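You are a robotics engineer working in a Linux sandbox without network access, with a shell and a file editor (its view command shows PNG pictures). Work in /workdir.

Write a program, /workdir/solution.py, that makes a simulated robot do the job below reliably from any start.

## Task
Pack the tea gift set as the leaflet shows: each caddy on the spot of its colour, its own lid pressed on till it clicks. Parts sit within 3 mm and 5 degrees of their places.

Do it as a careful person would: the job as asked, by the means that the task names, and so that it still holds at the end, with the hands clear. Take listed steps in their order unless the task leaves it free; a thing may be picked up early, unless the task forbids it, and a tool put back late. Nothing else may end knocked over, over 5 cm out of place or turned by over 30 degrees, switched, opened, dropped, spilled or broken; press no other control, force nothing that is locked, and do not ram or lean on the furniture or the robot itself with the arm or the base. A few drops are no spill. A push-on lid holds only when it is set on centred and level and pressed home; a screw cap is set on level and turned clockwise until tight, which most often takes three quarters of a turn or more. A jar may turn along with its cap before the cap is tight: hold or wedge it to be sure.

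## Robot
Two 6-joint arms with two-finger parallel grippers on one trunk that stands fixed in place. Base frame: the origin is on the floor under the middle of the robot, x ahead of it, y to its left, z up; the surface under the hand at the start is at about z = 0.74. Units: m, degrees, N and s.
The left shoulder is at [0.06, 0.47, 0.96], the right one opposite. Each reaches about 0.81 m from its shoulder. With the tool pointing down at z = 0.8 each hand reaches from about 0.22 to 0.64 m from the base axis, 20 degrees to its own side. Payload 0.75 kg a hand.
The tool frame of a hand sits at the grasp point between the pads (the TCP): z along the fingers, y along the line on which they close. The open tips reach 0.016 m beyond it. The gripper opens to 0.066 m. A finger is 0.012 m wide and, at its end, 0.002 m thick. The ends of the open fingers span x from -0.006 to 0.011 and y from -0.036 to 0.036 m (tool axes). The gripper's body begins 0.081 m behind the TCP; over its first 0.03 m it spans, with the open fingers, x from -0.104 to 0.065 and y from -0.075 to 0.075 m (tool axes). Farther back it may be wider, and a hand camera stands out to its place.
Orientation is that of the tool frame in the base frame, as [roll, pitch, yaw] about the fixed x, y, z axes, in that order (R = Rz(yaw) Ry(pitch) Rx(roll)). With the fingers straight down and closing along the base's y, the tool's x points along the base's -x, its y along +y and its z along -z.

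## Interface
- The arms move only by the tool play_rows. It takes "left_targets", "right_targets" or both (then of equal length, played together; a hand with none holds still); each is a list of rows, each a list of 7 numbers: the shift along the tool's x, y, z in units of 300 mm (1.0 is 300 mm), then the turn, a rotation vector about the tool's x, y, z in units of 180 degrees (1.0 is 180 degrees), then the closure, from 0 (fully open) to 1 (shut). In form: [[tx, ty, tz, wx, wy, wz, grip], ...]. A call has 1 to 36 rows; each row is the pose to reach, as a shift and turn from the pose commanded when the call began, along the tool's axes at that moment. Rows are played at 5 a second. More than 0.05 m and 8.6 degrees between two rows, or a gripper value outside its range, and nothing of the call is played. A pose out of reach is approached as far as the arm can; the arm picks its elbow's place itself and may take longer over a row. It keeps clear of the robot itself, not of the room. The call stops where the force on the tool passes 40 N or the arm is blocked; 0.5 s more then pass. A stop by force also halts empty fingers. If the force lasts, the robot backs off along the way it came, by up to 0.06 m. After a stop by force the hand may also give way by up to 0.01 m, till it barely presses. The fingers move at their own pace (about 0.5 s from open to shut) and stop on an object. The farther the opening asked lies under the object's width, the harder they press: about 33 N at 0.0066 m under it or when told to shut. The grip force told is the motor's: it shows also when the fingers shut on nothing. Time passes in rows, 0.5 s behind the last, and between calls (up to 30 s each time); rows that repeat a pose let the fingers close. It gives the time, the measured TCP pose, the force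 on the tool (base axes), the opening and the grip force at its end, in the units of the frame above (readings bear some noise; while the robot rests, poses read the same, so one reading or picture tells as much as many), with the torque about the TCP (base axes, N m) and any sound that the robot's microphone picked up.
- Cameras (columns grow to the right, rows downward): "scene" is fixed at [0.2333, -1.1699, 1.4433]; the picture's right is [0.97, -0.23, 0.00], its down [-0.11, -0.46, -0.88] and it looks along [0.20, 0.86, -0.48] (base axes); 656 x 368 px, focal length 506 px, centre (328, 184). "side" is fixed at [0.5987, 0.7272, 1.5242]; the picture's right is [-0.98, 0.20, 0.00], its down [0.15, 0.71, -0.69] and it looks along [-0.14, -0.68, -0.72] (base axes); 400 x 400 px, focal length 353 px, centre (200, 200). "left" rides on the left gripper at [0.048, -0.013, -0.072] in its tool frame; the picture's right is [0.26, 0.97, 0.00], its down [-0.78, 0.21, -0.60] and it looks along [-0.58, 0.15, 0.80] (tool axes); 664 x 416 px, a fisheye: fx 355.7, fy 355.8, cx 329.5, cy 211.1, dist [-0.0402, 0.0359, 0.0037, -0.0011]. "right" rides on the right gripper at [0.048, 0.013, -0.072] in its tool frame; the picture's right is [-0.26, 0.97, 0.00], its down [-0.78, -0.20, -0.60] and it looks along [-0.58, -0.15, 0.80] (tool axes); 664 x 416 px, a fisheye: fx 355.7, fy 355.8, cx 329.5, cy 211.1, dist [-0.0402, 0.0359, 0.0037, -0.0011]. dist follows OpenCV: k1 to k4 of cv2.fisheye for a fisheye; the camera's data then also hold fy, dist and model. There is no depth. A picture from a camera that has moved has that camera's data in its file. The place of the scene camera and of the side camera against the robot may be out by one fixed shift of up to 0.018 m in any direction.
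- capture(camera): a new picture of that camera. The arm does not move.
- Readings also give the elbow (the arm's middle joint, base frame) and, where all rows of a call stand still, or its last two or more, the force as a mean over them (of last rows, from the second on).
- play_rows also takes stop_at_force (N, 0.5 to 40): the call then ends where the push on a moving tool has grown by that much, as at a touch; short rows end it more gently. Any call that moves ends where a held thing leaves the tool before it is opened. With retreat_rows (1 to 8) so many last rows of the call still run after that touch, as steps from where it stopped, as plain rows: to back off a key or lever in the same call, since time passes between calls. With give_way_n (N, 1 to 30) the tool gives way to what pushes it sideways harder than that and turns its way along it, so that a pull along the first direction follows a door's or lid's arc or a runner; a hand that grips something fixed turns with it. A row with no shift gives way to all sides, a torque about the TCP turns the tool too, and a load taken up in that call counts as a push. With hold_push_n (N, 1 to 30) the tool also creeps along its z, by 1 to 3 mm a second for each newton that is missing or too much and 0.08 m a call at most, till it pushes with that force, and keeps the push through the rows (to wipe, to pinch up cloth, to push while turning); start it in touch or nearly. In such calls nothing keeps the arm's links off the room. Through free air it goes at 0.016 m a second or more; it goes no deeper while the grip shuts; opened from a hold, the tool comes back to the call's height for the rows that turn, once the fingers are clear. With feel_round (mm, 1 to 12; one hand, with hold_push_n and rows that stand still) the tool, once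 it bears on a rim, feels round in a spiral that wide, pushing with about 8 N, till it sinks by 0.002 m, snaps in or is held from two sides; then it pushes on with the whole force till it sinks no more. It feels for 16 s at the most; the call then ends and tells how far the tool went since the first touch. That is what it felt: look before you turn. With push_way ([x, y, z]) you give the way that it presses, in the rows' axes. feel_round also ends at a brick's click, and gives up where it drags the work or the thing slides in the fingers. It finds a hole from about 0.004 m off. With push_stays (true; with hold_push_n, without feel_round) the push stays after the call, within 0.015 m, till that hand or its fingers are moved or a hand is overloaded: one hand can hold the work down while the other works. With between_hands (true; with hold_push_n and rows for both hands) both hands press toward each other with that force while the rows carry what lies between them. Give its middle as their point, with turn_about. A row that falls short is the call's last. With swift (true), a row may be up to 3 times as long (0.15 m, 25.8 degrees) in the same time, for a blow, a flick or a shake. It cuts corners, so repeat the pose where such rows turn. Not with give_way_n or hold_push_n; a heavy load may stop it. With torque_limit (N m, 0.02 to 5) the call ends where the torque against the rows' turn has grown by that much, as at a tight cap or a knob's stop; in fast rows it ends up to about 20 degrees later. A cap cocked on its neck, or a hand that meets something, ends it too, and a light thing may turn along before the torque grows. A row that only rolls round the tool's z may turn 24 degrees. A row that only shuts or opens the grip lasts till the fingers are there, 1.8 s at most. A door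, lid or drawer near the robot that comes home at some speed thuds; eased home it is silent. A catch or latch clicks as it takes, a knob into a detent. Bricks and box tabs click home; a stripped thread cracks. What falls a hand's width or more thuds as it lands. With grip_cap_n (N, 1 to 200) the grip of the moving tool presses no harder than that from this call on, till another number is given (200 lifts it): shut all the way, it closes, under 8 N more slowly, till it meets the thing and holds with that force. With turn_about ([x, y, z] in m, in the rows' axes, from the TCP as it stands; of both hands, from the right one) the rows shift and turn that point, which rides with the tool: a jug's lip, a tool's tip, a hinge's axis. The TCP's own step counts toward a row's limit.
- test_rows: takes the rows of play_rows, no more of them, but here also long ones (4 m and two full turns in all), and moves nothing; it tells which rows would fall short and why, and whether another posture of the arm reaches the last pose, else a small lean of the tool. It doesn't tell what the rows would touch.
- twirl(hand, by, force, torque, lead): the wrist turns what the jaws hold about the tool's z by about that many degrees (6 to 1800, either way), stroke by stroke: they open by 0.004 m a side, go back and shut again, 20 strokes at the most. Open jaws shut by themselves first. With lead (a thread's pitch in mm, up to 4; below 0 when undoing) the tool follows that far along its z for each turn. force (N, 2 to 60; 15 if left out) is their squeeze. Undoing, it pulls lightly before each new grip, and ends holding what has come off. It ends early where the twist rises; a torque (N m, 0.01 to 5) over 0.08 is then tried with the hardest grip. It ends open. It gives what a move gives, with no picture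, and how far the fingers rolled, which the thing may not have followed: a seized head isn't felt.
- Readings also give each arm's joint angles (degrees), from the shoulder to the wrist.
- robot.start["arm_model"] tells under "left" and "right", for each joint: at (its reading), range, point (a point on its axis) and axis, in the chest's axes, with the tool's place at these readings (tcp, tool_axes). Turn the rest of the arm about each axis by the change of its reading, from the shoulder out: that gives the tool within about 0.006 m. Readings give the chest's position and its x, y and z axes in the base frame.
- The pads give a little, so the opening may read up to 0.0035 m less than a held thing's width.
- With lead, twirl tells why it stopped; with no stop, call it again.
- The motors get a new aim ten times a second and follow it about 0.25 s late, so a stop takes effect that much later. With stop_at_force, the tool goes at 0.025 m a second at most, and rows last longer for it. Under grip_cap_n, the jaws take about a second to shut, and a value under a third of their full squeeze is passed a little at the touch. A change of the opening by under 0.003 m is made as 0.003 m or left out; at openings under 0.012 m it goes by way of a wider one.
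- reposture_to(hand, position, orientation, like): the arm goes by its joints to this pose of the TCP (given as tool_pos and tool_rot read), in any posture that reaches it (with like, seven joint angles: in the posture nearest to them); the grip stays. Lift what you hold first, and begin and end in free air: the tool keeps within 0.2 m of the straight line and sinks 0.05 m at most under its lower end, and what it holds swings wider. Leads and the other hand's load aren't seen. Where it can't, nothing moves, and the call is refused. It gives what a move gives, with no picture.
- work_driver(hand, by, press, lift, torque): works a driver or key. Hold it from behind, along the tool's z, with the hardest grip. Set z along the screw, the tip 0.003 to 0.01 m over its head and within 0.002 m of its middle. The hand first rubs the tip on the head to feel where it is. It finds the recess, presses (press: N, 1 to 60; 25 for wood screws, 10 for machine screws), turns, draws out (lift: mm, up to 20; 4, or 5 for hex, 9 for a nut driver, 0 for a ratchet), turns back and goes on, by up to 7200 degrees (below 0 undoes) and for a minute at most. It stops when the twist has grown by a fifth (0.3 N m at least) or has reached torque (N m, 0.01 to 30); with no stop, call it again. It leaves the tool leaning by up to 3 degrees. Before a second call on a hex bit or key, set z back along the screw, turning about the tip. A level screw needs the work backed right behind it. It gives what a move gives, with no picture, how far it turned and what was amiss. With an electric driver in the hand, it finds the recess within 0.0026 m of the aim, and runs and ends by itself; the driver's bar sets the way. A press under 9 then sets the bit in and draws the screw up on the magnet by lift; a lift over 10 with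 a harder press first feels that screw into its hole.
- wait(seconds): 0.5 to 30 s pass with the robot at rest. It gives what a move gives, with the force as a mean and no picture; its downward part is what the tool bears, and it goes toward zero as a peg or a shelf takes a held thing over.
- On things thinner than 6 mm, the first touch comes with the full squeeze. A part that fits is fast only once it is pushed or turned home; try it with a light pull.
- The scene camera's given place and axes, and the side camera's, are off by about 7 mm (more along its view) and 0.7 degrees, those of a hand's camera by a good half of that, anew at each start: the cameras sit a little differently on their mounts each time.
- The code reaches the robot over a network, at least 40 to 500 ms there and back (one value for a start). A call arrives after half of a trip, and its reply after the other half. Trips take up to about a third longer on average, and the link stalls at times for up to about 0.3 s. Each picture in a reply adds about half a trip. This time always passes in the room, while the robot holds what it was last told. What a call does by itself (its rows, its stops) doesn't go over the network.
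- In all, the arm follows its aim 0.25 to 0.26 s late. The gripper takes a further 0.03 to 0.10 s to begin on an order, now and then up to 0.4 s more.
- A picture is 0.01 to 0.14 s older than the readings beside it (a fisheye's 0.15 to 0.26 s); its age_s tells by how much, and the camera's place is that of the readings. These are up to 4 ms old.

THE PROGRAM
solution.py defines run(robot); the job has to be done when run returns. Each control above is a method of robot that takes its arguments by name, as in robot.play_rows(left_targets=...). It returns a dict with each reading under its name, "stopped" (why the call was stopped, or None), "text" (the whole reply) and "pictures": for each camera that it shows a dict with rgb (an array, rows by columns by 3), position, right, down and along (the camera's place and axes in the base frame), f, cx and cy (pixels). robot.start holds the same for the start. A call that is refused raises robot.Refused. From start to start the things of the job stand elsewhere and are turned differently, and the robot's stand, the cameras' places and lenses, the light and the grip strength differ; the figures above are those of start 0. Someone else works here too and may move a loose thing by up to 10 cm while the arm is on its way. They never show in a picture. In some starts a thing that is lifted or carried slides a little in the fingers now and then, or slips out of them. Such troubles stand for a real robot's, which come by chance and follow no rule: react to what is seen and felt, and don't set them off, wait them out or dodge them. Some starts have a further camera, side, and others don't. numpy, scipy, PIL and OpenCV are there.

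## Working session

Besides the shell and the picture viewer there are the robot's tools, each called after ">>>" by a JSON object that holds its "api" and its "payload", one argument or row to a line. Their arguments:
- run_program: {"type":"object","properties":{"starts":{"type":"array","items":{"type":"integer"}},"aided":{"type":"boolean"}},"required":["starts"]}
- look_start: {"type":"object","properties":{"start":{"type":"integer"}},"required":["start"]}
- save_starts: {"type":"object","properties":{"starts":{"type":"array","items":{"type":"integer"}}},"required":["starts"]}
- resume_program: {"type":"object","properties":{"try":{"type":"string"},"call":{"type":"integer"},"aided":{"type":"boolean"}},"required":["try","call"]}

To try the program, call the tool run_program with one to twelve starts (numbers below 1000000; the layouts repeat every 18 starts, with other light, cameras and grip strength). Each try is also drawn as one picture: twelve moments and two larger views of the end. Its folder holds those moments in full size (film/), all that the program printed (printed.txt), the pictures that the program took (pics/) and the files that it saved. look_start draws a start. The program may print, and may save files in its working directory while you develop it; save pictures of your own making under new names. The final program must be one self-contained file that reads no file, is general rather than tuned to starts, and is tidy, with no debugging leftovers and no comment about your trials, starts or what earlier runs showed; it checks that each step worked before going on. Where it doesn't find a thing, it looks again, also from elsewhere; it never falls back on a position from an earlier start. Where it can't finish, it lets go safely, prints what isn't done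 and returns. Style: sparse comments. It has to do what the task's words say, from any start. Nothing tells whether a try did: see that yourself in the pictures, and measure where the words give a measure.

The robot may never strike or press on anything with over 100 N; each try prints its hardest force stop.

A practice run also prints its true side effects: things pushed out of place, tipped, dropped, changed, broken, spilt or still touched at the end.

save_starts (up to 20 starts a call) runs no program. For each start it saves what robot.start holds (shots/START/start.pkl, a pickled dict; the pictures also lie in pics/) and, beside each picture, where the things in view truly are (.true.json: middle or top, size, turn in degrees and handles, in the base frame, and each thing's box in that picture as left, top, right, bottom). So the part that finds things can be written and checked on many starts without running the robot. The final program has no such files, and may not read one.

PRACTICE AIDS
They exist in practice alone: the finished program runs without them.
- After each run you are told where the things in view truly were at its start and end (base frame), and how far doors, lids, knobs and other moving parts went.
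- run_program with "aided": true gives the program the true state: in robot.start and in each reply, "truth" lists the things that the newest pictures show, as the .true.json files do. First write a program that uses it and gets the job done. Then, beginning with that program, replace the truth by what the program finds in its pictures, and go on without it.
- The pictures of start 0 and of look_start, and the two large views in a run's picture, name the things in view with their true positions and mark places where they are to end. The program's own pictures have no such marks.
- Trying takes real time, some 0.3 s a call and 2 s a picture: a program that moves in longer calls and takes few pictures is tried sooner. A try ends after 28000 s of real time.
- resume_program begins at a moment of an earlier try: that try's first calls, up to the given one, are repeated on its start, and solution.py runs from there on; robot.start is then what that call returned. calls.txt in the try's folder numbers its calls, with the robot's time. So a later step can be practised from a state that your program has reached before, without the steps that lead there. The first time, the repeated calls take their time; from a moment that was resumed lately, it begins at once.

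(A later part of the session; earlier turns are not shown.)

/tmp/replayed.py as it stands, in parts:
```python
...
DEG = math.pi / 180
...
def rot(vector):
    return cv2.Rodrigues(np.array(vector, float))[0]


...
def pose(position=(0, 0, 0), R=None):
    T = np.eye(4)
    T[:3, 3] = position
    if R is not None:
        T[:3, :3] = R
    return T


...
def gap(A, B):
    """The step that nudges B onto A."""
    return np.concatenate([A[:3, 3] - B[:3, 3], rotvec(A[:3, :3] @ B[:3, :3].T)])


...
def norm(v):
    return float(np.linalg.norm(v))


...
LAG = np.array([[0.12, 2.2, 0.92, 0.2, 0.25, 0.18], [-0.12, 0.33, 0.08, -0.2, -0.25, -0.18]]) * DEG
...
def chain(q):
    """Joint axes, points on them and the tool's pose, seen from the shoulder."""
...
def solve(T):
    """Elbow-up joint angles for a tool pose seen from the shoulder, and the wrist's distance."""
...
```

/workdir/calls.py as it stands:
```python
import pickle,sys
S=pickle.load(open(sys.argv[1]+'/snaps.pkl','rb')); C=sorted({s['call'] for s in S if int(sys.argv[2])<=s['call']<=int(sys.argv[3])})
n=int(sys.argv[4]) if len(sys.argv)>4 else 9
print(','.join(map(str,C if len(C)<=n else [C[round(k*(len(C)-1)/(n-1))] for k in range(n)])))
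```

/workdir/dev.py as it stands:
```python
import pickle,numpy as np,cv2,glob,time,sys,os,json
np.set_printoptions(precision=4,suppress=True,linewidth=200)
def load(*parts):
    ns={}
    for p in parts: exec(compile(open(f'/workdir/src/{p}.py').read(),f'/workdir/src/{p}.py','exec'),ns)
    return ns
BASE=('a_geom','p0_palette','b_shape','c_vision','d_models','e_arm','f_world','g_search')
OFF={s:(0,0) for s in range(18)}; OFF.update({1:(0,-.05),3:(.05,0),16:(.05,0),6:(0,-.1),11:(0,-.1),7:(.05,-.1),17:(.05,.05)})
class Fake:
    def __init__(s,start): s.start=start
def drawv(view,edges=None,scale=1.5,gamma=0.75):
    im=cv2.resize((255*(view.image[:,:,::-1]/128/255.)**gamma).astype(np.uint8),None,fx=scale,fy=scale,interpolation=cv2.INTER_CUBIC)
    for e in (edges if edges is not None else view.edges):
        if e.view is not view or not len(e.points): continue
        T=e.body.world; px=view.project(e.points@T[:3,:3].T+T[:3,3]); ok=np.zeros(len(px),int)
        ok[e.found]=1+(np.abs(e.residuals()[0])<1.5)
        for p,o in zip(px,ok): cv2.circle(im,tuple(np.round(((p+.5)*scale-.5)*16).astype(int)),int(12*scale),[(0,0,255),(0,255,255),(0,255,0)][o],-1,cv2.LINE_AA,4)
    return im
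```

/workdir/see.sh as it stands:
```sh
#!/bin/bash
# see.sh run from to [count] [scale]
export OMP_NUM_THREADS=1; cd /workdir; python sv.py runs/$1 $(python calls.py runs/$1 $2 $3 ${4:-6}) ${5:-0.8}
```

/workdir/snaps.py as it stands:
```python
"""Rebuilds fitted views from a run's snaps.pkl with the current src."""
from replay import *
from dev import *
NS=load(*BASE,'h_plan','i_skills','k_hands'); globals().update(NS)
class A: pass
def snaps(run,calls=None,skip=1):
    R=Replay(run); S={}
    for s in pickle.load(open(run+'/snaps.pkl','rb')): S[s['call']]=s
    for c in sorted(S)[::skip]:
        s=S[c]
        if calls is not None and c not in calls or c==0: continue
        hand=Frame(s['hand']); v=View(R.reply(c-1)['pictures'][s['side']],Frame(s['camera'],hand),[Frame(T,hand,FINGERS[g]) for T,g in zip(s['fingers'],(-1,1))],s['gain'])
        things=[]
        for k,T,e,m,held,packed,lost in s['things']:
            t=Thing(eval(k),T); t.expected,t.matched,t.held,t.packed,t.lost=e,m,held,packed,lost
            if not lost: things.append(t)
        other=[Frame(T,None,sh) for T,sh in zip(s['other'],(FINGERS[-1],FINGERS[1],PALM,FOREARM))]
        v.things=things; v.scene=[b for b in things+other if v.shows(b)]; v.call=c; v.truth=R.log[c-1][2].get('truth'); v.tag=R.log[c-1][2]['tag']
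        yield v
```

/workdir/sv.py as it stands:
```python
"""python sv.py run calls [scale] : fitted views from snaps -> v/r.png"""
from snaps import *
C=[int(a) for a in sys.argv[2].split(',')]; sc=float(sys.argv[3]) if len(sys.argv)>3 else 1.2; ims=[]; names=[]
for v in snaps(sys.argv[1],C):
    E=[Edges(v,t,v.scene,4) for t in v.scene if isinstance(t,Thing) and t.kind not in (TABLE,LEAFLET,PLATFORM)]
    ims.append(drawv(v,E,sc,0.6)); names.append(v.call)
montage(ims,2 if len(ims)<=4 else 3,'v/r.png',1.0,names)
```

```bash
cd /workdir && awk -F'[][ ]' '$2>=385 && $2<=700' runs/030_start2032/dev.txt | grep -v -E "MAT|truth|settle|jaws" | cut -c1-175 | head -90; ./see.sh 030_start2032 600 660 4 0.9
```

```text
[389 814s]  hold 80/101 moved [ 0.1 -0.  -0.1  0.1  0.1 -0. ] w 46.5 est-true [  7.9 -12.9   0.5] tilt 0.2/1
[393 819s]  released 73/79 off [-0.6  1.3  0.   0.   0.  -0. ] est-true [  8.3 -13.6  -0.4] tilt 0.0/0
[393 819s] PICK orange caddy right lean 35 x -3 cost 0.7  open 64 tilt 0 final at [439.  61. 778.] q [ 53.  50.  69.  10.  28. -12.]
[396 832s] TROUBLE something has moved
[403 854s] FOUND [('orange c', 472, 105, 0)] missing [] 1s
[404 859s]  vantage left tray True [541.  50. 871.]
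[407 873s]  vantage right tray True [561. -49. 872.]
[408 873s] AUDIT [('long di', 0.3, '105/120'), ('short d', 0.4, '38/40'), ('short d', 0.8, '54/70'), ('short d', 1.0, '35/36'), ('blue ca', 0.3, '74/86')]
[408 873s] PICK orange caddy right lean 41 x -5 cost 1.7  open 64 tilt 0 final at [472. 106. 778.] q [ 59.  63.  42. -28.  42.  47.]
[410 878s]  watch 90/98 moved [ 0.4 -0.8  0.1 -0.  -0.   0. ] est-true [  8.8 -13.2  -0.2] tilt 0.0/0
[412 881s]  watch 91/100 moved [-0.3 -0.1  0.2 -0.  -0.  -0. ] est-true [  8.5 -13.4  -0.1] tilt 0.0/0
[424 898s] TROUBLE the fingers met something
[428 914s]  vantage left tray True [495.  47. 906.]
[431 927s]  vantage right tray True [555. -58. 871.]
[432 927s] AUDIT [('long di', 0.3, '123/131'), ('short d', 0.3, '51/51'), ('short d', 0.8, '70/77'), ('short d', 0.9, '31/34'), ('blue ca', 0.2, '74/80')]
[432 927s] PICK orange caddy right lean 41 x -5 cost 1.4  open 64 tilt 0 final at [472. 105. 778.] q [ 49.  62.  45.  29.  38. -42.]
[434 931s]  watch 95/105 moved [-0.1  0.   0.1  0.   0.   0. ] est-true [  8.6 -13.    0.1] tilt 0.0/0
[436 934s]  watch 97/106 moved [-0.1 -0.2  0.1 -0.   0.  -0. ] est-true [  8.5 -13.3   0.2] tilt 0.0/0
[441 941s]  hold 74/97 moved [-4.5  0.2 -3.4 -0.  -0.3  0.2] w 46.5 est-true [  8.1 -14.6  -0.4] tilt 0.3/0
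[443 948s]  hold 68/97 moved [-0.  -0.1 -0.   0.1 -0.  -0.1] w 46.5 est-true [  6.7 -14.3   0.5] tilt 0.5/1
[447 953s]  hold 65/93 moved [ 0.1  0.1 -0.1 -0.1  0.1  0.1] w 46.5 est-true [  7.4 -15.2   0.3] tilt 0.2/0
[464 976s] ADJUST orange caddy 71/97 [2.9 3.4 0.2] est-true [  8.  -14.7  -0.2] tilt 0.0/0
[482 999s] ADJUST orange caddy 72/99 [1.9 2.2 0.2] est-true [  7.9 -13.9  -0.2] tilt 0.0/0
[504 1028s] ADJUST orange caddy 69/103 [1.6 3.1 0.2] est-true [  7.7 -13.9  -0.2] tilt 0.0/0
[523 1052s] ADJUST orange caddy 71/102 [3.8 3.6 0.2] est-true [  7.8 -14.5  -0.2] tilt 0.0/0
[539 1071s]  released 82/96 off [ 0.8  0.7  0.1 -0.  -0.   0. ] est-true [  7.8 -14.3  -0.3] tilt 0.0/0
[539 1071s] SITS orange caddy [1.1 0.1 0. ] 82/96 est-true [  7.8 -14.3  -0.3] tilt 0.0/0
[539 1071s] PICK green caddy left lean 28 x -2 cost 0.3  open 64 tilt 0 final at [693. 272. 778.] q [-17.  56.  53.  -1.  44.  -5.]
[542 1083s]  watch 110/117 moved [-0.3 -0.4 -0.  -0.  -0.   0. ] est-true [  9.7 -14.9   0.4] tilt 0.2/0
[544 1085s]  watch 121/123 moved [ 0.1  0.1 -0.1 -0.  -0.   0. ] est-true [  9.8 -14.8   0.4] tilt 0.2/0
[553 1097s]  hold 82/106 moved [-0.7  0.  -0.  -0.1 -0.3  0.1] w 46.5 est-true [ 10.3 -14.9   0. ] tilt 0.4/1
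[555 1102s]  hold 80/97 moved [ 0.1 -0.  -0.   0.   0.1  0. ] w 46.5 est-true [  9.  -14.4   0. ] tilt 0.2/0
[557 1104s]  hold 61/86 moved [ 0.3 -0.1 -0.3  0.1  0.2 -0. ] w 46.5 est-true [  8.6 -14.3   0.4] tilt 0.6/0
[563 1112s]  released 75/99 off [ 0.8 -0.1  0.2 -0.   0.   0. ] est-true [  8.8 -14.1  -0.2] tilt 0.0/0
[563 1112s] SITS green caddy [0.8 0.2 0. ] 75/99 est-true [  8.8 -14.2  -0.2] tilt 0.0/0
[563 1112s] PICK black caddy left lean 10 x 2 cost 1.9  open 64 tilt 16 relay [389.  60. 749.] at [645. 449. 774.] q [  4.  52.  60. -18.  61.  -7.]
[565 1118s]  watch 90/101 moved [ 0.1 -0.7  1.6 -0.8 -0.7  0. ] est-true [  9.9 -14.6   1.9] tilt 16.7/16
[567 1119s]  watch 90/105 moved [ 0.2  0.  -0.3  0.1 -0.2  0. ] est-true [ 10.  -14.5   1.6] tilt 16.7/16
[577 1132s]  hold 77/105 moved [ 1.5  0.3  0.7 -0.5  0.9  0.1] w 46.8 est-true [ 10.4 -14.6   0.4] tilt 15.9/16
[579 1139s]  hold 83/106 moved [-0.1 -0.3  0.1  0.3  0.1 -0.1] w 46.8 est-true [  7.6 -12.9   0.1] tilt 0.7/0
[581 1142s]  hold 78/106 moved [-0.1 -0.2  0.   0.2 -0.  -0. ] w 46.8 est-true [  8.1 -13.8  -0.3] tilt 0.2/1
[586 1149s]  released 93/102 off [ 0.7  0.1 -0.   0.   0.   0. ] est-true [  8.7 -13.5  -0.4] tilt 0.0/0
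[586 1149s] PICK black caddy right lean 28 x -2 cost 0.3  open 64 tilt 0 final at [390.  60. 778.] q [57. 47. 71.  4. 35. -4.]
[589 1162s]  watch 101/102 moved [ 0.1  0.5  0.  -0.  -0.   0. ] est-true [  8.9 -13.   -0.4] tilt 0.0/0
[591 1165s]  watch 108/108 moved [-0.1 -0.1  0.1 -0.  -0.   0. ] est-true [  8.9 -13.   -0.3] tilt 0.0/0
[598 1175s]  hold 82/100 moved [-0.2 -0.1 -0.9  0.1 -0.2 -0. ] w 46.5 est-true [  8.9 -13.1   0.5] tilt 0.5/0
[599 1179s] STOP play_rows stopped in row 8 (right hand): the held thing left the tool; the commanded pose is now the measured one
[599 1179s] TEXT stopped in row 8 (right hand): the held thing left the tool; the commanded pose is now the measured one
[599 1179s] TROUBLE the right arm was stopped on its way
[607 1201s] FOUND [('black ca', 491, 57, 89)] missing [] 7s
[608 1214s]  vantage left tray True [514.  52. 886.]
[611 1228s]  vantage right tray True [533. -48. 873.]
[612 1228s] AUDIT [('long di', 0.3, '119/134'), ('short d', 0.6, '55/62'), ('short d', 0.8, '57/63'), ('short d', 0.8, '33/34'), ('green c', 1.1, '14/16'), ('blue ca', 0.3, '7
[612 1228s] PICK cup left lean 0 x 4 cost 0.0  open 57 tilt 0 final at [411. 123. 772.] q [-44.  39.  82.  -2.  60.  -1.]
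[615 1241s]  watch 102/108 moved [ 0.8  0.3 -0.  -0.   0.   0. ] est-true [  8.2 -12.4  -0.6] tilt 0.1/0
[617 1244s]  watch 110/119 moved [-0.   0.1 -0.  -0.   0.  -0. ] est-true [  8.1 -12.4  -0.6] tilt 0.1/0
[624 1253s]  hold 92/109 moved [-0.3  0.1 -0.3 -0.2  0.5 -0. ] w 47.3 est-true [  8.2 -12.4  -0.3] tilt 0.8/1
[626 1258s]  hold 104/116 moved [ 0.   0.  -0.1 -0.   0.  -0. ] w 47.3 est-true [  8.7 -13.2   0.2] tilt 0.1/0
[628 1261s]  hold 108/116 moved [ 0.1 -0.  -0.   0.   0.1 -0. ] w 47.3 est-true [  8.7 -13.1  -0.6] tilt 0.1/0
[632 1266s]  released 100/108 off [ 0.7 -0.1 -0.  -0.  -0.  -0. ] est-true [  8.5 -12.6  -0.6] tilt 0.0/0
[632 1266s] TROUBLE there is no way to pack the black caddy
[638 1280s] FOUND [('black ca', 491, 57, 89)] missing [] 6s
[639 1292s]  vantage left tray True [525.  36. 871.]
[642 1306s]  vantage right tray True [547. -69. 879.]
[643 1306s] AUDIT [('long di', 0.3, '109/126'), ('short d', 0.6, '60/65'), ('short d', 0.8, '53/62'), ('short d', 0.8, '17/20'), ('green c', 0.9, '60/64'), ('blue ca', 0.3, '6
[643 1306s] TROUBLE there is no way to pack the black caddy
[648 1323s] FOUND [('black ca', 491, 57, 90)] missing [] 2s
[649 1328s]  vantage left tray True [520.  51. 885.]
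[652 1342s]  vantage right tray True [545. -53. 867.]
[653 1342s] AUDIT [('long di', 0.3, '117/132'), ('short d', 0.6, '48/57'), ('short d', 0.8, '48/64'), ('short d', 0.8, '24/28'), ('green c', 1.0, '34/37'), ('blue ca', 0.1, '7
[653 1342s] PICK black caddy left lean 90 x 12 cost 4.1  open 54 tilt 89 relay [403. 160. 773.] at [491.  57. 773.] q [-55.  49.  79.  55.  41.  -5.]
[656 1359s]  watch 92/112 moved [-0.6 -0.   0.3 -0.8 -4.6 -1.1] est-true [  8.4 -12.9  -0.2] tilt 89.5/90
[656 1359s] TROUBLE the black caddy needs another grip
[657 1368s]  vantage left tray True [519.  19. 867.]
[660 1381s]  vantage right tray True [467. -37. 932.]
[661 1381s] AUDIT [('long di', 0.3, '117/123'), ('short d', 0.6, '36/38'), ('short d', 0.9, '33/35'), ('short d', 0.8, '25/28'), ('green c', 1.1, '0/0'), ('blue ca', 0.5, '52/
[661 1381s] TROUBLE there is no way to pack the black caddy
[668 1401s] FOUND [('black ca', 491, 57, 89)] missing [] 4s
[669 1410s]  vantage left tray True [522.  57. 898.]
[672 1423s]  vantage right tray True [510. -55. 903.]
[673 1423s] AUDIT [('long di', 0.3, '111/121'), ('short d', 0.6, '30/50'), ('short d', 0.9, '43/51'), ('short d', 0.8, '26/29'), ('green c', 1.0, '1/2'), ('blue ca', 0.4, '61/
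[673 1423s] TROUBLE there is no way to pack the black caddy
[680 1444s] FOUND [('black ca', 491, 57, 90)] missing [] 1s
[681 1451s]  vantage left tray True [499.  23. 880.]
[684 1466s]  vantage right tray True [491. -71. 959.]
[685 1466s] AUDIT [('long di', 0.3, '95/108'), ('short d', 0.6, '46/46'), ('short d', 0.9, '39/43'), ('short d', 0.8, '22/23'), ('green c', 1.2, '23/24'), ('blue ca', 0.5, '50
[685 1466s] PICK black caddy left lean 90 x 12 cost 3.8  open 54 tilt 91 relay [403. 160. 773.] at [491.  57. 774.] q [-54.  48.  80.  56.  38.  -6.]
[688 1482s]  watch 98/114 moved [ 0.5  0.6 -1.3  0.9 -2.   0.3] est-true [  8.5 -12.9  -0.1] tilt 89.6/90
[690 1485s]  watch 104/121 moved [ 0.4 -0.1 -0.2 -0.3 -2.1 -0.1] est-true [  9.  -13.   -0.4] tilt 89.7/90
[690 1485s] TROUBLE the black caddy needs another grip
```

View /workdir/v/r.png

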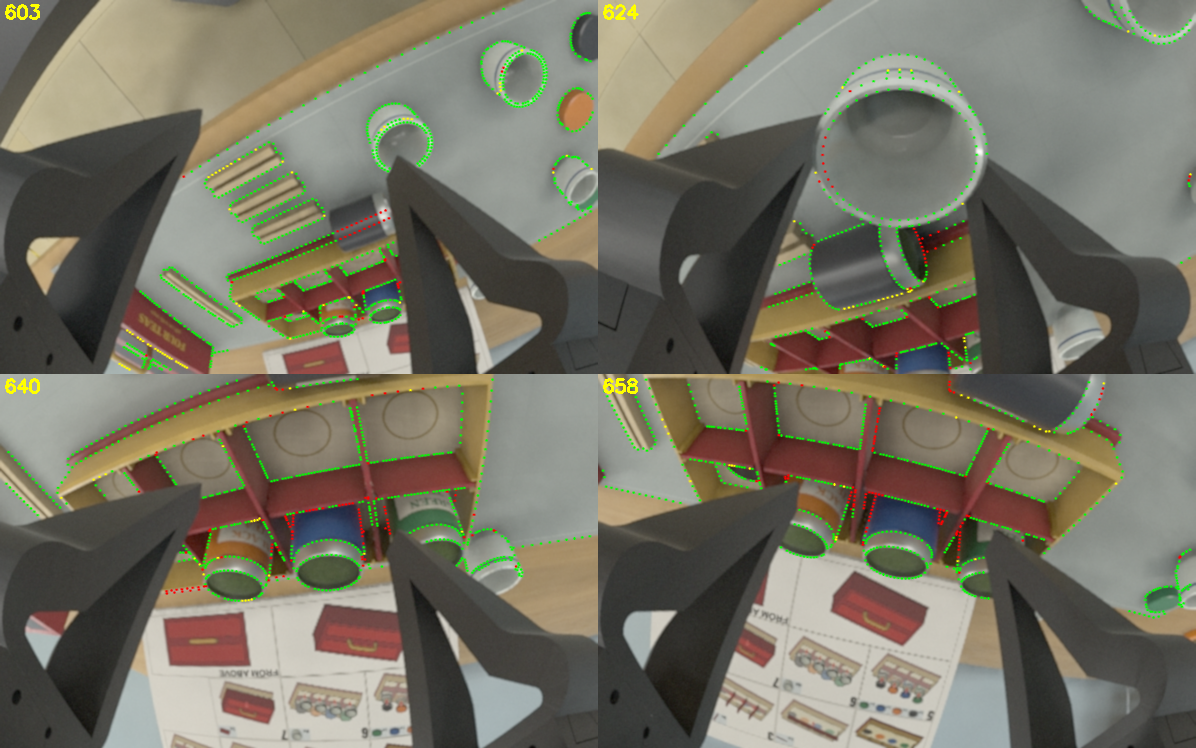

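```bash
cd /workdir && awk -F'[][ ]' '$2>=410 && $2<=540' runs/030_start2032/dev.txt | grep -v -E "MAT|truth|vantage|AUDIT" | cut -c1-130 | head -50;  python3 - <<'EOF'
import pickle,numpy as np
np.set_printoptions(precision=3,suppress=True,linewidth=200)
s,L=pickle.load(open('/workdir/runs/030_start2032/calls.pkl','rb'))
for i in list(range(412,424))+list(range(447,464)):
    n,k,r=L[i]
    print(i+1,n,len(k.get('right_targets',[])),r.get('right_tool_pos'),r.get('right_joint angles'),r.get('right_ft_force'))
EOF
```

```text
[410 878s]  watch 90/98 moved [ 0.4 -0.8  0.1 -0.  -0.   0. ] est-true [  8.8 -13.2  -0.2] tilt 0.0/0
[412 881s]  watch 91/100 moved [-0.3 -0.1  0.2 -0.  -0.  -0. ] est-true [  8.5 -13.4  -0.1] tilt 0.0/0
[424 898s]   settle 12 [2.5 5.7] [0.2 0.  0. ]
[424 898s] TROUBLE the fingers met something
[425 899s]   jaws 66 -> 65.8 0.0 [ 0.8  1.6  3.2  0.3 -0.2  0.1]
[432 927s] PICK orange caddy right lean 41 x -5 cost 1.4  open 64 tilt 0 final at [472. 105. 778.] q [ 49.  62.  45.  29.  38. -42
[434 931s]  watch 95/105 moved [-0.1  0.   0.1  0.   0.   0. ] est-true [  8.6 -13.    0.1] tilt 0.0/0
[436 934s]  watch 97/106 moved [-0.1 -0.2  0.1 -0.   0.  -0. ] est-true [  8.5 -13.3   0.2] tilt 0.0/0
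[438 938s]   settle 2 [ 1.1 -1.3] [0.1 0.2 0.2]
[439 939s]   jaws 40 -> 46.5 25.6 [ 3.5  0.6  5.4  0.  -0.4 -0.2]
[441 941s]  hold 74/97 moved [-4.5  0.2 -3.4 -0.  -0.3  0.2] w 46.5 est-true [  8.1 -14.6  -0.4] tilt 0.3/0
[443 948s]  hold 68/97 moved [-0.  -0.1 -0.   0.1 -0.  -0.1] w 46.5 est-true [  6.7 -14.3   0.5] tilt 0.5/1
[446 953s]   settle 3 [ 2.5 -0.4] [-0.2 -0.2 -0.2]
[447 953s]  hold 65/93 moved [ 0.1  0.1 -0.1 -0.1  0.1  0.1] w 46.5 est-true [  7.4 -15.2   0.3] tilt 0.2/0
[459 969s]   settle 12 [3.4 6.4] [ 0.3 -0.3  0. ]
[460 971s]   jaws 64 -> 64.5 0.0 [ 2.7  2.5  7.1  0.4 -0.5  0.1]
[464 976s]   settle 3 [1.  2.2] [-0.2 -0.2 -0. ]
[464 976s] ADJUST orange caddy 71/97 [2.9 3.4 0.2] est-true [  8.  -14.7  -0.2] tilt 0.0/0
[465 977s]   jaws 40 -> 46.5 25.5 [ 0.5  0.9  2.2 -0.  -0.   0.1]
[466 978s]   settle 1 [1.  0.3] [-0.2 -0.   0.1]
[478 994s]   settle 12 [2.  3.3] [-0.  -0.3 -0. ]
[479 995s]   jaws 64 -> 64.5 0.0 [ 2.1  2.   5.6  0.4 -0.3  0.1]
[482 999s]   settle 2 [ 1.  -0.1] [-0.4 -0.  -0.1]
[482 999s] ADJUST orange caddy 72/99 [1.9 2.2 0.2] est-true [  7.9 -13.9  -0.2] tilt 0.0/0
[483 1001s]   jaws 40 -> 46.5 25.1 [ 2.1  0.7  4.1  0.1 -0.2 -0.1]
[489 1009s]   settle 6 [0.4 1.3] [-0.2  0.2 -0.1]
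[501 1024s]   settle 12 [1.4 2.1] [-0.  -0.   0.1]
[502 1025s]   jaws 64 -> 64.5 0.0 [ 0.6  0.7  2.2  0.1 -0.1 -0. ]
[504 1028s]   settle 1 [2.  1.2] [0.1 0.1 0.1]
[504 1028s] ADJUST orange caddy 69/103 [1.6 3.1 0.2] est-true [  7.7 -13.9  -0.2] tilt 0.0/0
[505 1029s]   jaws 40 -> 46.5 26.5 [ 3.   1.6  7.5  0.2 -0.3 -0.1]
[507 1032s]   settle 2 [1.1 1.2] [-0.2 -0.   0. ]
[519 1047s]   settle 12 [1.4 2.1] [-0.1 -0.2  0.2]
[520 1048s]   jaws 64 -> 64.5 0.1 [ 1.1  1.1  3.2  0.1 -0.1  0.1]
[523 1052s]   settle 2 [0.9 0.8] [-0.1 -0.4  0.2]
[523 1052s] ADJUST orange caddy 71/102 [3.8 3.6 0.2] est-true [  7.8 -14.5  -0.2] tilt 0.0/0
[524 1053s]   jaws 40 -> 46.5 25.9 [ 1.4 -0.1  2.5 -0.1 -0.3  0.1]
[525 1054s]   settle 1 [1.6 1.6] [-0.   0.1  0. ]
[536 1068s]   settle 11 [0.2 0.8] [-0.2  0.1  0.1]
[537 1069s]   jaws 64 -> 64.5 0.0 [ 2.4  1.   5.   0.2 -0.2 -0.1]
[539 1071s]  released 82/96 off [ 0.8  0.7  0.1 -0.  -0.   0. ] est-true [  7.8 -14.3  -0.3] tilt 0.0/0
[539 1071s] SITS orange caddy [1.1 0.1 0. ] 82/96 est-true [  7.8 -14.3  -0.3] tilt 0.0/0
[539 1071s] PICK green caddy left lean 28 x -2 cost 0.3  open 64 tilt 0 final at [693. 272. 778.] q [-17.  56.  53.  -1.  44.  -5.
413 play_rows 5 [0.4703, 0.0974, 0.8107] [59.3, 63.7, 0.0, 40.9, -27.9, 42.7, 46.6] [-5.9, -7.9, 1.3]
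414 play_rows 3 [0.4698, 0.0979, 0.8109] [59.3, 63.7, 0.0, 40.9, -27.6, 42.7, 46.4] [4.0, 6.7, -0.3]
415 play_rows 3 [0.469, 0.0974, 0.8088] [59.3, 63.7, 0.0, 41.3, -27.6, 42.5, 46.4] [5.6, 7.1, -1.5]
416 play_rows 3 [0.4687, 0.0957, 0.8086] [59.3, 63.7, 0.0, 41.0, -27.5, 43.3, 46.2] [-3.7, -8.3, 2.1]
417 play_rows 3 [0.4688, 0.0962, 0.8081] [59.4, 63.8, 0.0, 40.9, -27.5, 43.2, 46.5] [-0.6, -2.8, 2.0]
418 play_rows 3 [0.4694, 0.0972, 0.8098] [59.4, 63.8, 0.0, 40.6, -27.4, 43.2, 46.0] [-3.1, -4.4, -0.6]
419 play_rows 3 [0.4695, 0.0974, 0.8102] [59.4, 63.8, 0.0, 40.6, -27.4, 43.2, 46.0] [-2.1, -3.6, -1.2]
420 play_rows 3 [0.4694, 0.0969, 0.8104] [59.4, 63.8, 0.0, 40.5, -27.4, 43.4, 46.0] [-2.1, -3.8, -1.4]
421 play_rows 3 [0.4694, 0.097, 0.8107] [59.4, 63.8, 0.0, 40.5, -27.4, 43.4, 46.0] [0.2, 0.0, -0.9]
422 play_rows 3 [0.4693, 0.0975, 0.8111] [59.4, 63.8, 0.0, 40.5, -27.3, 43.4, 45.8] [-2.4, -4.2, -0.1]
423 play_rows 3 [0.4694, 0.0977, 0.8115] [59.4, 63.8, 0.0, 40.4, -27.3, 43.4, 45.8] [-2.2, -4.1, 0.0]
424 play_rows 3 [0.4695, 0.0977, 0.8118] [59.4, 63.8, 0.0, 40.4, -27.3, 43.4, 45.8] [-1.7, -3.1, 0.0]
448 play_rows 3 [0.6175, -0.0443, 0.8126] [35.5, 59.9, 0.0, 48.5, 12.6, 32.4, -16.3] [5.8, 4.3, -2.6]
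449 play_rows 3 [0.6176, -0.0436, 0.8131] [35.5, 59.8, 0.0, 48.5, 12.8, 32.4, -16.3] [0.7, 0.0, -2.2]
450 play_rows 3 [0.6177, -0.0436, 0.8135] [35.5, 59.8, 0.0, 48.5, 12.8, 32.4, -16.3] [3.7, 3.3, -2.0]
451 play_rows 3 [0.6178, -0.0434, 0.8139] [35.5, 59.8, 0.0, 48.5, 12.8, 32.4, -16.3] [4.4, 2.7, -3.0]
452 play_rows 3 [0.6178, -0.0434, 0.8143] [35.5, 59.7, 0.0, 48.5, 12.8, 32.4, -16.3] [4.0, 2.8, -1.9]
453 play_rows 3 [0.6179, -0.0434, 0.8148] [35.5, 59.7, 0.0, 48.5, 12.8, 32.4, -16.3] [2.8, 3.0, -2.4]
454 play_rows 3 [0.6179, -0.0434, 0.8151] [35.5, 59.7, 0.0, 48.5, 12.8, 32.4, -16.3] [3.2, 2.4, -2.1]
455 play_rows 3 [0.618, -0.0435, 0.8155] [35.5, 59.6, 0.0, 48.5, 12.8, 32.4, -16.3] [1.2, 1.5, -2.5]
456 play_rows 3 [0.618, -0.0439, 0.815] [35.5, 59.6, 0.0, 48.6, 12.7, 32.3, -16.3] [-1.2, -1.8, -1.5]
457 play_rows 3 [0.618, -0.0438, 0.8152] [35.5, 59.6, 0.0, 48.6, 12.7, 32.3, -16.3] [-0.1, 0.6, -1.0]
458 play_rows 3 [0.6176, -0.0434, 0.8154] [35.5, 59.6, 0.0, 48.6, 13.0, 32.3, -16.6] [3.6, 2.2, -2.1]
459 play_rows 3 [0.6176, -0.0434, 0.8156] [35.5, 59.6, 0.0, 48.6, 13.0, 32.4, -16.6] [-1.2, -0.4, -1.9]
460 play_rows 3 [0.6203, -0.0409, 0.8227] [35.5, 59.6, 0.0, 47.3, 12.9, 33.1, -16.5] [-5.3, -3.9, -0.6]
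461 capture 0 None None None
462 play_rows 4 [0.62, -0.0412, 0.8108] [35.5, 60.4, 0.0, 48.3, 13.7, 30.8, -17.5] [0.4, 1.6, 1.7]
463 play_rows 3 [0.6193, -0.0411, 0.8103] [35.5, 60.4, 0.0, 48.3, 13.8, 31.0, -17.1] [-0.5, -1.2, 0.1]
464 play_rows 3 [0.6193, -0.0423, 0.8093] [35.5, 60.4, 0.0, 48.3, 13.2, 31.2, -17.0] [-0.3, -1.1, 0.2]
```

```bash
cd /workdir && grep -h FINISH runs/030_start203[12]/dev.txt | sed 's/.*lag//'; cat > t71.py <<'EOF'
"""how far readings lie from the integrated command, call by call"""
import pickle,sys,numpy as np
from snaps import *
np.set_printoptions(precision=1,suppress=True,linewidth=200)
s,L=pickle.load(open(sys.argv[1]+'/calls.pkl','rb')); side=sys.argv[2]
def rd(r): return pose(r[side+'_tool_pos'],Rotation.from_euler('xyz',r[side+'_tool_rot'],degrees=True).as_matrix())
for i,(n,k,r) in enumerate(L):
    if n=='reposture_to' and k['hand']==side or r.get('stopped'): print(i+1,n,k.get('hand'),r.get('stopped'),k.get('position'),r.get(side+'_tool_pos'),r['text'][:0]); 
    t=[l for l in r['text'].split('\n') if 'short' in l and 'divider' not in l or 'reach' in l]
    if t: print(i+1,t)
EOF
python t71.py runs/030_start2032 right | cut -c1-250 | head -20; grep -h TEXT runs/030*/dev.txt | sed 's/^[^T]*//' | sed 's/[0-9.]\+/N/g' | sort | uniq -c | sort -rn | head
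```

```text
 [[[-0.0, -0.2, 0.0, 0.0, -0.1, -0.1], [0.0, -0.0, 0.1, 0.1, 0.2, 0.1]], [[0.2, 0.3, -0.1, 0.0, -0.1, -0.2], [0.2, 0.3, -0.0, 0.2, 0.0, -0.0]]] tray moved [-1.3 -0.1  0.   0.  -0.  -0. ]
 [[[-0.5, -0.6, 0.5, -0.2, -0.3, -0.1], [-0.3, -0.3, 0.4, -0.2, -0.0, 0.1]], [[-0.1, -0.0, -0.6, -0.1, 0.0, -0.1], [0.0, -0.0, -0.3, 0.2, 0.3, 0.1]]] tray moved [-7.7 14.2  0.   0.  -0.   0.3]
1 reposture_to right None [0.3225113966252957, -0.14304935260049778, 1.0291082342889355] [0.3221, -0.1435, 1.0188] 
56 play_rows None stopped in row 5 (right hand): the held thing left the tool; the commanded pose is now the measured one None [0.4249, -0.2263, 0.8146] 
59 reposture_to right None [0.40198595834564305, -0.22505209482985353, 0.8613636026729805] [0.3992, -0.2282, 0.8533] 
189 play_rows None stopped in row 7 (left hand): the force on the tool passed its limit at 40 N (the readings are from after the stop); the commanded pose is now the measured one None [0.3047, -0.469, 1.0105] 
599 play_rows None stopped in row 8 (right hand): the held thing left the tool; the commanded pose is now the measured one None [0.4658, 0.001, 0.9237] 
600 reposture_to right None [0.4660289973891057, 0.0009375329693378509, 0.9415349206037449] [0.4657, 0.0005, 0.923] 
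     44 TEXT heard: snap
      2 TEXT stopped in row N (right hand): the held thing left the tool; the commanded pose is now the measured one
      2 TEXT stopped in row N (left hand): the held thing left the tool; the commanded pose is now the measured one
      1 TEXT stopped in row N (left hand): the force on the tool passed its limit at N N (the readings are from after the stop); the commanded pose is now the measured one
```

```bash
cd /workdir && cat > t72.py <<'EOF'
"""readings against the integrated command, as a shift in the tool frame, after long moves"""
import pickle,sys,numpy as np
from snaps import *
np.set_printoptions(precision=1,suppress=True,linewidth=200)
def series(run,side):
    s,L=pickle.load(open(run+'/calls.pkl','rb')); sh=np.array([.06,.47*(1 if side=='left' else -1),.96])
    def rd(r): return pose(r[side+'_tool_pos']-sh,Rotation.from_euler('xyz',r[side+'_tool_rot'],degrees=True).as_matrix())
    C=None; q0=solve(rd(s))[0]
    for i,(n,k,r) in enumerate(L):
        if n=='reposture_to' and k['hand']==side:
            C=pose(np.array(k['position'])-sh,Rotation.from_euler('xyz',k['orientation'],degrees=True).as_matrix()); yield i+1,'sync',None,None,None
        elif n=='play_rows' and side+'_targets' in k:
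            if r.get('stopped') or C is None: C=None; continue
            rows=k[side+'_targets']; P=[C@pose(np.multiply(w[:3],.3),rot(np.multiply(w[3:6],np.pi))) for w in rows]; C=P[-1]
            Q=np.array([solve(T)[0] for T in P]); span=max(solve(T)[1] for T in P); q=solve(rd(r))[0]
            way=np.zeros(6)
            for a,b in zip([q0,*Q],Q): way=np.where(np.abs(b-a)>.3*DEG,np.sign(b-a),way)
            lag=LAG.mean(0)+way*(LAG[1]-LAG[0])/2; lag[1]*=max(.5,norm(chain(q)[1][3,:2])/.52)
            yield i+1,len(rows),gap(rd(r),chain(Q[-1]+lag)[2]),C,(Q.min(0)/DEG,Q.max(0)/DEG,span)
            q0=Q[-1]
if __name__=='__main__':
  for i,n,g,C,ex in series(sys.argv[1],sys.argv[2]):
    if n=='sync': print(i,'sync')
    elif n>=10: print(i,n,'world',g[:3]*1e3,'tool',C[:3,:3].T@g[:3]*1e3,C[:3,:3].T@g[3:]/DEG,'q2max',round(ex[1][1]),'q3min',round(ex[0][2]),'q5min',round(ex[0][4]),round(ex[2]*1e3))
EOF
python t72.py runs/030_start2032 right | awk 'NR%2==0 || /sync/' | head -50
```

```text
1 sync
2 19 world [-1.5  1.4  0.9] tool [ 1.5  1.4 -0.9] [-0.  -0.2 -0.2] q2max 9 q3min 83 q5min 80 491
29 15 world [ 2.2 -0.1 -1.1] tool [-0.  -2.2  1.1] [ 0.1 -0.1  0.2] q2max 49 q3min 42 q5min 75 585
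33 10 world [0.4 0.  0.5] tool [-0.6  0.  -0.3] [-0.1  0.2  0.1] q2max 44 q3min 50 q5min 42 572
37 13 world [ 1.1 -1.5  3.7] tool [-0.6 -1.7 -3.7] [ 0.3 -0.5 -0.1] q2max 45 q3min 41 q5min 70 586
41 14 world [-0.4  0.3  1.3] tool [ 0.3  0.4 -1.3] [ 0.1 -0.2  0.1] q2max 26 q3min 64 q5min 75 543
47 22 world [0.9 0.9 2.2] tool [-2.1 -0.7 -1.4] [-0.  -0.  -0.1] q2max 18 q3min 77 q5min 39 509
59 sync
62 17 world [ 0.2  1.5 -0.3] tool [-1.3  0.8  0.1] [ 0.  -0.1  0.2] q2max 41 q3min 47 q5min 89 577
68 13 world [ 1.  -0.2  0.9] tool [-0.4 -0.6 -1.2] [-0. -0. -0.] q2max 29 q3min 71 q5min 85 525
72 22 world [ 0.6 -1.7 -0.7] tool [ 1.9 -0.5 -0.3] [0.2 0.1 0.2] q2max 43 q3min 44 q5min 61 582
85 36 world [ 3.  -0.1  2.5] tool [-1.5 -3.  -2.1] [ 0.5  0.1 -0.7] q2max 60 q3min 37 q5min 28 591
116 29 world [ 1.9  2.1 -0.8] tool [-1.3 -1.9  1.9] [ 0.2  0.1 -0.5] q2max 37 q3min 85 q5min 46 486
146 28 world [ 0.5 -0.4  0.8] tool [-0.2 -0.5 -0.8] [-0.1 -0.1 -0.1] q2max 56 q3min 42 q5min 55 584
164 25 world [-2.2 -0.7 -3.1] tool [2.2 2.6 1.8] [-0.  -0.   0.1] q2max 48 q3min 46 q5min 63 579
192 21 world [6.  3.4 1. ] tool [-6.1 -1.3  3.1] [-0.3 -0.5  0.2] q2max 6 q3min 120 q5min 23 352
205 21 world [ 5.4  2.5 -1.7] tool [-4.2 -1.1  4.4] [-0.1 -0.1  0.1] q2max 10 q3min 114 q5min 29 379
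224 26 world [ 3.1  2.5 -1.2] tool [-3.1  1.8  2.2] [-0.1 -0.1 -0. ] q2max 49 q3min 43 q5min 74 582
237 27 world [3.3 4.6 0.1] tool [-4.1 -2.7  2.9] [ 0.1 -0.2 -0.4] q2max 54 q3min 37 q5min 65 590
256 29 world [ 3.9  1.7 -0.3] tool [-1.6 -3.9  0.8] [ 0.1 -0.3 -0.4] q2max 31 q3min 88 q5min 47 474
347 27 world [3.5 4.1 0.3] tool [-3.4  4.1 -0.2] [ 0.  -0.5 -0.4] q2max 52 q3min 45 q5min 68 579
397 27 world [3.  3.1 2.5] tool [-2.9  3.2 -2.4] [ 0.1 -0.2 -0.1] q2max 35 q3min 82 q5min 29 494
409 12 world [ 1.8  2.8 -0.5] tool [-1.8  1.6  2.3] [-0.3 -0.  -0. ] q2max 52 q3min 42 q5min 39 584
431 25 world [ 5.6  3.6 -0.6] tool [-5.9 -1.2  2.9] [ 0.1  0.1 -0.4] q2max 49 q3min 49 q5min 61 574
442 19 world [ 1.6 -0.6 -8. ] tool [ 4.7 -1.8  6.4] [-0.1  1.   0.1] q2max 57 q3min 42 q5min 35 584
588 27 world [1.1 3.5 0.1] tool [-3.1  0.9  1.6] [-0.1 -0.2 -0.1] q2max 36 q3min 79 q5min 36 503
600 sync
601 27 world [1.6 0.9 1.3] tool [-1.6  1.  -1.2] [-0.2 -0.4  0.2] q2max 34 q3min 65 q5min 52 541
613 27 world [-0.7 -1.3  1.7] tool [ 0.7 -1.2 -1.7] [-0.  -0.4 -0. ] q2max 50 q3min 41 q5min 73 586
644 26 world [-0.5 -1.1  1.4] tool [ 0.4 -1.1 -1.5] [ 0.2 -0.   0.2] q2max 49 q3min 43 q5min 72 583
654 27 world [-0.1 -1.2  1.2] tool [ 0.1 -1.2 -1.3] [ 0.  -0.3  0.1] q2max 48 q3min 46 q5min 66 578
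662 25 world [-1.3  0.2  1. ] tool [ 1.3  0.2 -0.9] [-0.  -0.1  0.2] q2max 38 q3min 53 q5min 74 566
674 25 world [-1.6  1.7  1.6] tool [ 1.6  1.7 -1.5] [ 0.2 -0.3 -0.1] q2max 43 q3min 49 q5min 72 573
686 24 world [ 0.6  0.4 -0.3] tool [-0.6  0.4  0.3] [ 0.  -0.3 -0.2] q2max 39 q3min 45 q5min 80 580
698 27 world [ 0.  -0.   2.3] tool [-0.   0.  -2.3] [-0.  -0.4 -0.3] q2max 49 q3min 48 q5min 68 575
```

```bash
cd /workdir && cat > t73.py <<'EOF'
from t72 import *
import glob
for run in sorted(glob.glob(sys.argv[1])):
    L=pickle.load(open(run+'/calls.pkl','rb'))[1]; stops=[(i+1,'L' if 'left_targets' in k else 'R') for i,(n,k,r) in enumerate(L) if r.get('stopped')]
    out=[]
    for side in('left','right'):
        S=[(i,g[:3]*1e3) for i,n,g,C,ex in series(run,side) if n!='sync' and n>=10]
        M=[(norm(np.median([g for _,g in S[k:k+8]],0)),S[k][0],np.median([g for _,g in S[k:k+8]],0)) for k in range(len(S)-8)]
        if M: m=max(M,key=lambda m:m[0]); out.append(f'{side} {m[1]} {m[2]}')
    print(run[5:],stops[:4],*out)
EOF
python t73.py 'runs/030*'; python t73.py 'runs/023*'
```

```text
030_start2013 [] left 289 [ 2.2 -0.9  2. ] right 246 [-0.   1.2  1. ]
030_start2027 [] left 481 [-1.  -0.1 -1.5] right 387 [1.8 0.1 0.6]
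030_start2028 [] left 26 [ 0.  -0.6  1.5] right 187 [-0.7  0.1 -1.1]
030_start2029 [] left 169 [ 1.2 -0.6  0. ] right 413 [0.1 0.8 1.8]
030_start2030 [] left 261 [ 1.  -1.9  4.3] right 194 [-0.3 -1.  -0.6]
030_start2031 [(317, 'L'), (562, 'L')] left 305 [-0.2 -1.   1.7] right 575 [-0.   1.1 -2.6]
030_start2032 [(56, 'R'), (189, 'L'), (599, 'R')] left 633 [-5.8 -1.2  0.3] right 407 [3.7 3.2 0.3]
030_start2033 [] left 516 [-0.6  0.3  2. ] right 467 [-1.5  0.5 -0.6]
030_start2034 [] left 14 [0.1 0.2 1.5] right 202 [-0.5  0.2  0.9]
030_start2035 [] left 279 [-0.3  0.1  1. ] right 82 [0.4 1.1 1.4]
030_start2036 [] left 300 [ 0.9 -0.2  1. ] right 49 [0.6 0.7 0. ]
030_start3004 [] left 230 [-0.9 -1.6 -1.7] right 194 [-0.7 -0.5 -0.9]
023_start208 [] left 347 [ 0.  -1.8  1.3] right 151 [-0.4 -0.3 -1.4]
023_start209 [] left 12 [ 0.3 -1.1  1.5] right 388 [0.4 1.1 0.6]
023_start210 [(160, 'L')] left 333 [ 0.5 -0.4  1.8] right 229 [ 2.   0.4 -1.9]
023_start211 [(167, 'L')] left 260 [ 0.6 -1.1  1.7] right 206 [-0.   0.8 -2.4]
023_start212 [] left 265 [ 0.4 -1.   0.5] right 314 [-0.2  1.3  0.3]
023_start213 [] left 258 [-0.2 -2.3 -1.6] right 373 [-0.3  1.3  0.2]
023_start214 [(242, 'L'), (488, 'L')] left 321 [-0.2 -1.4  1.1] right 493 [-2.2  1.8 -2.9]
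023_start215 [(321, 'L'), (568, 'R'), (591, 'R')] left 381 [ 1.  -0.9  1.1] right 233 [-1.3  0.  -0.5]
023_start217 [] left 442 [-0.6 -1.2 -0. ] right 220 [-0.7 -0.4 -1.4]
023_start219 [] left 573 [ 0.2 -1.1 -1.3] right 354 [ 0.2 -0.8  1.3]
```

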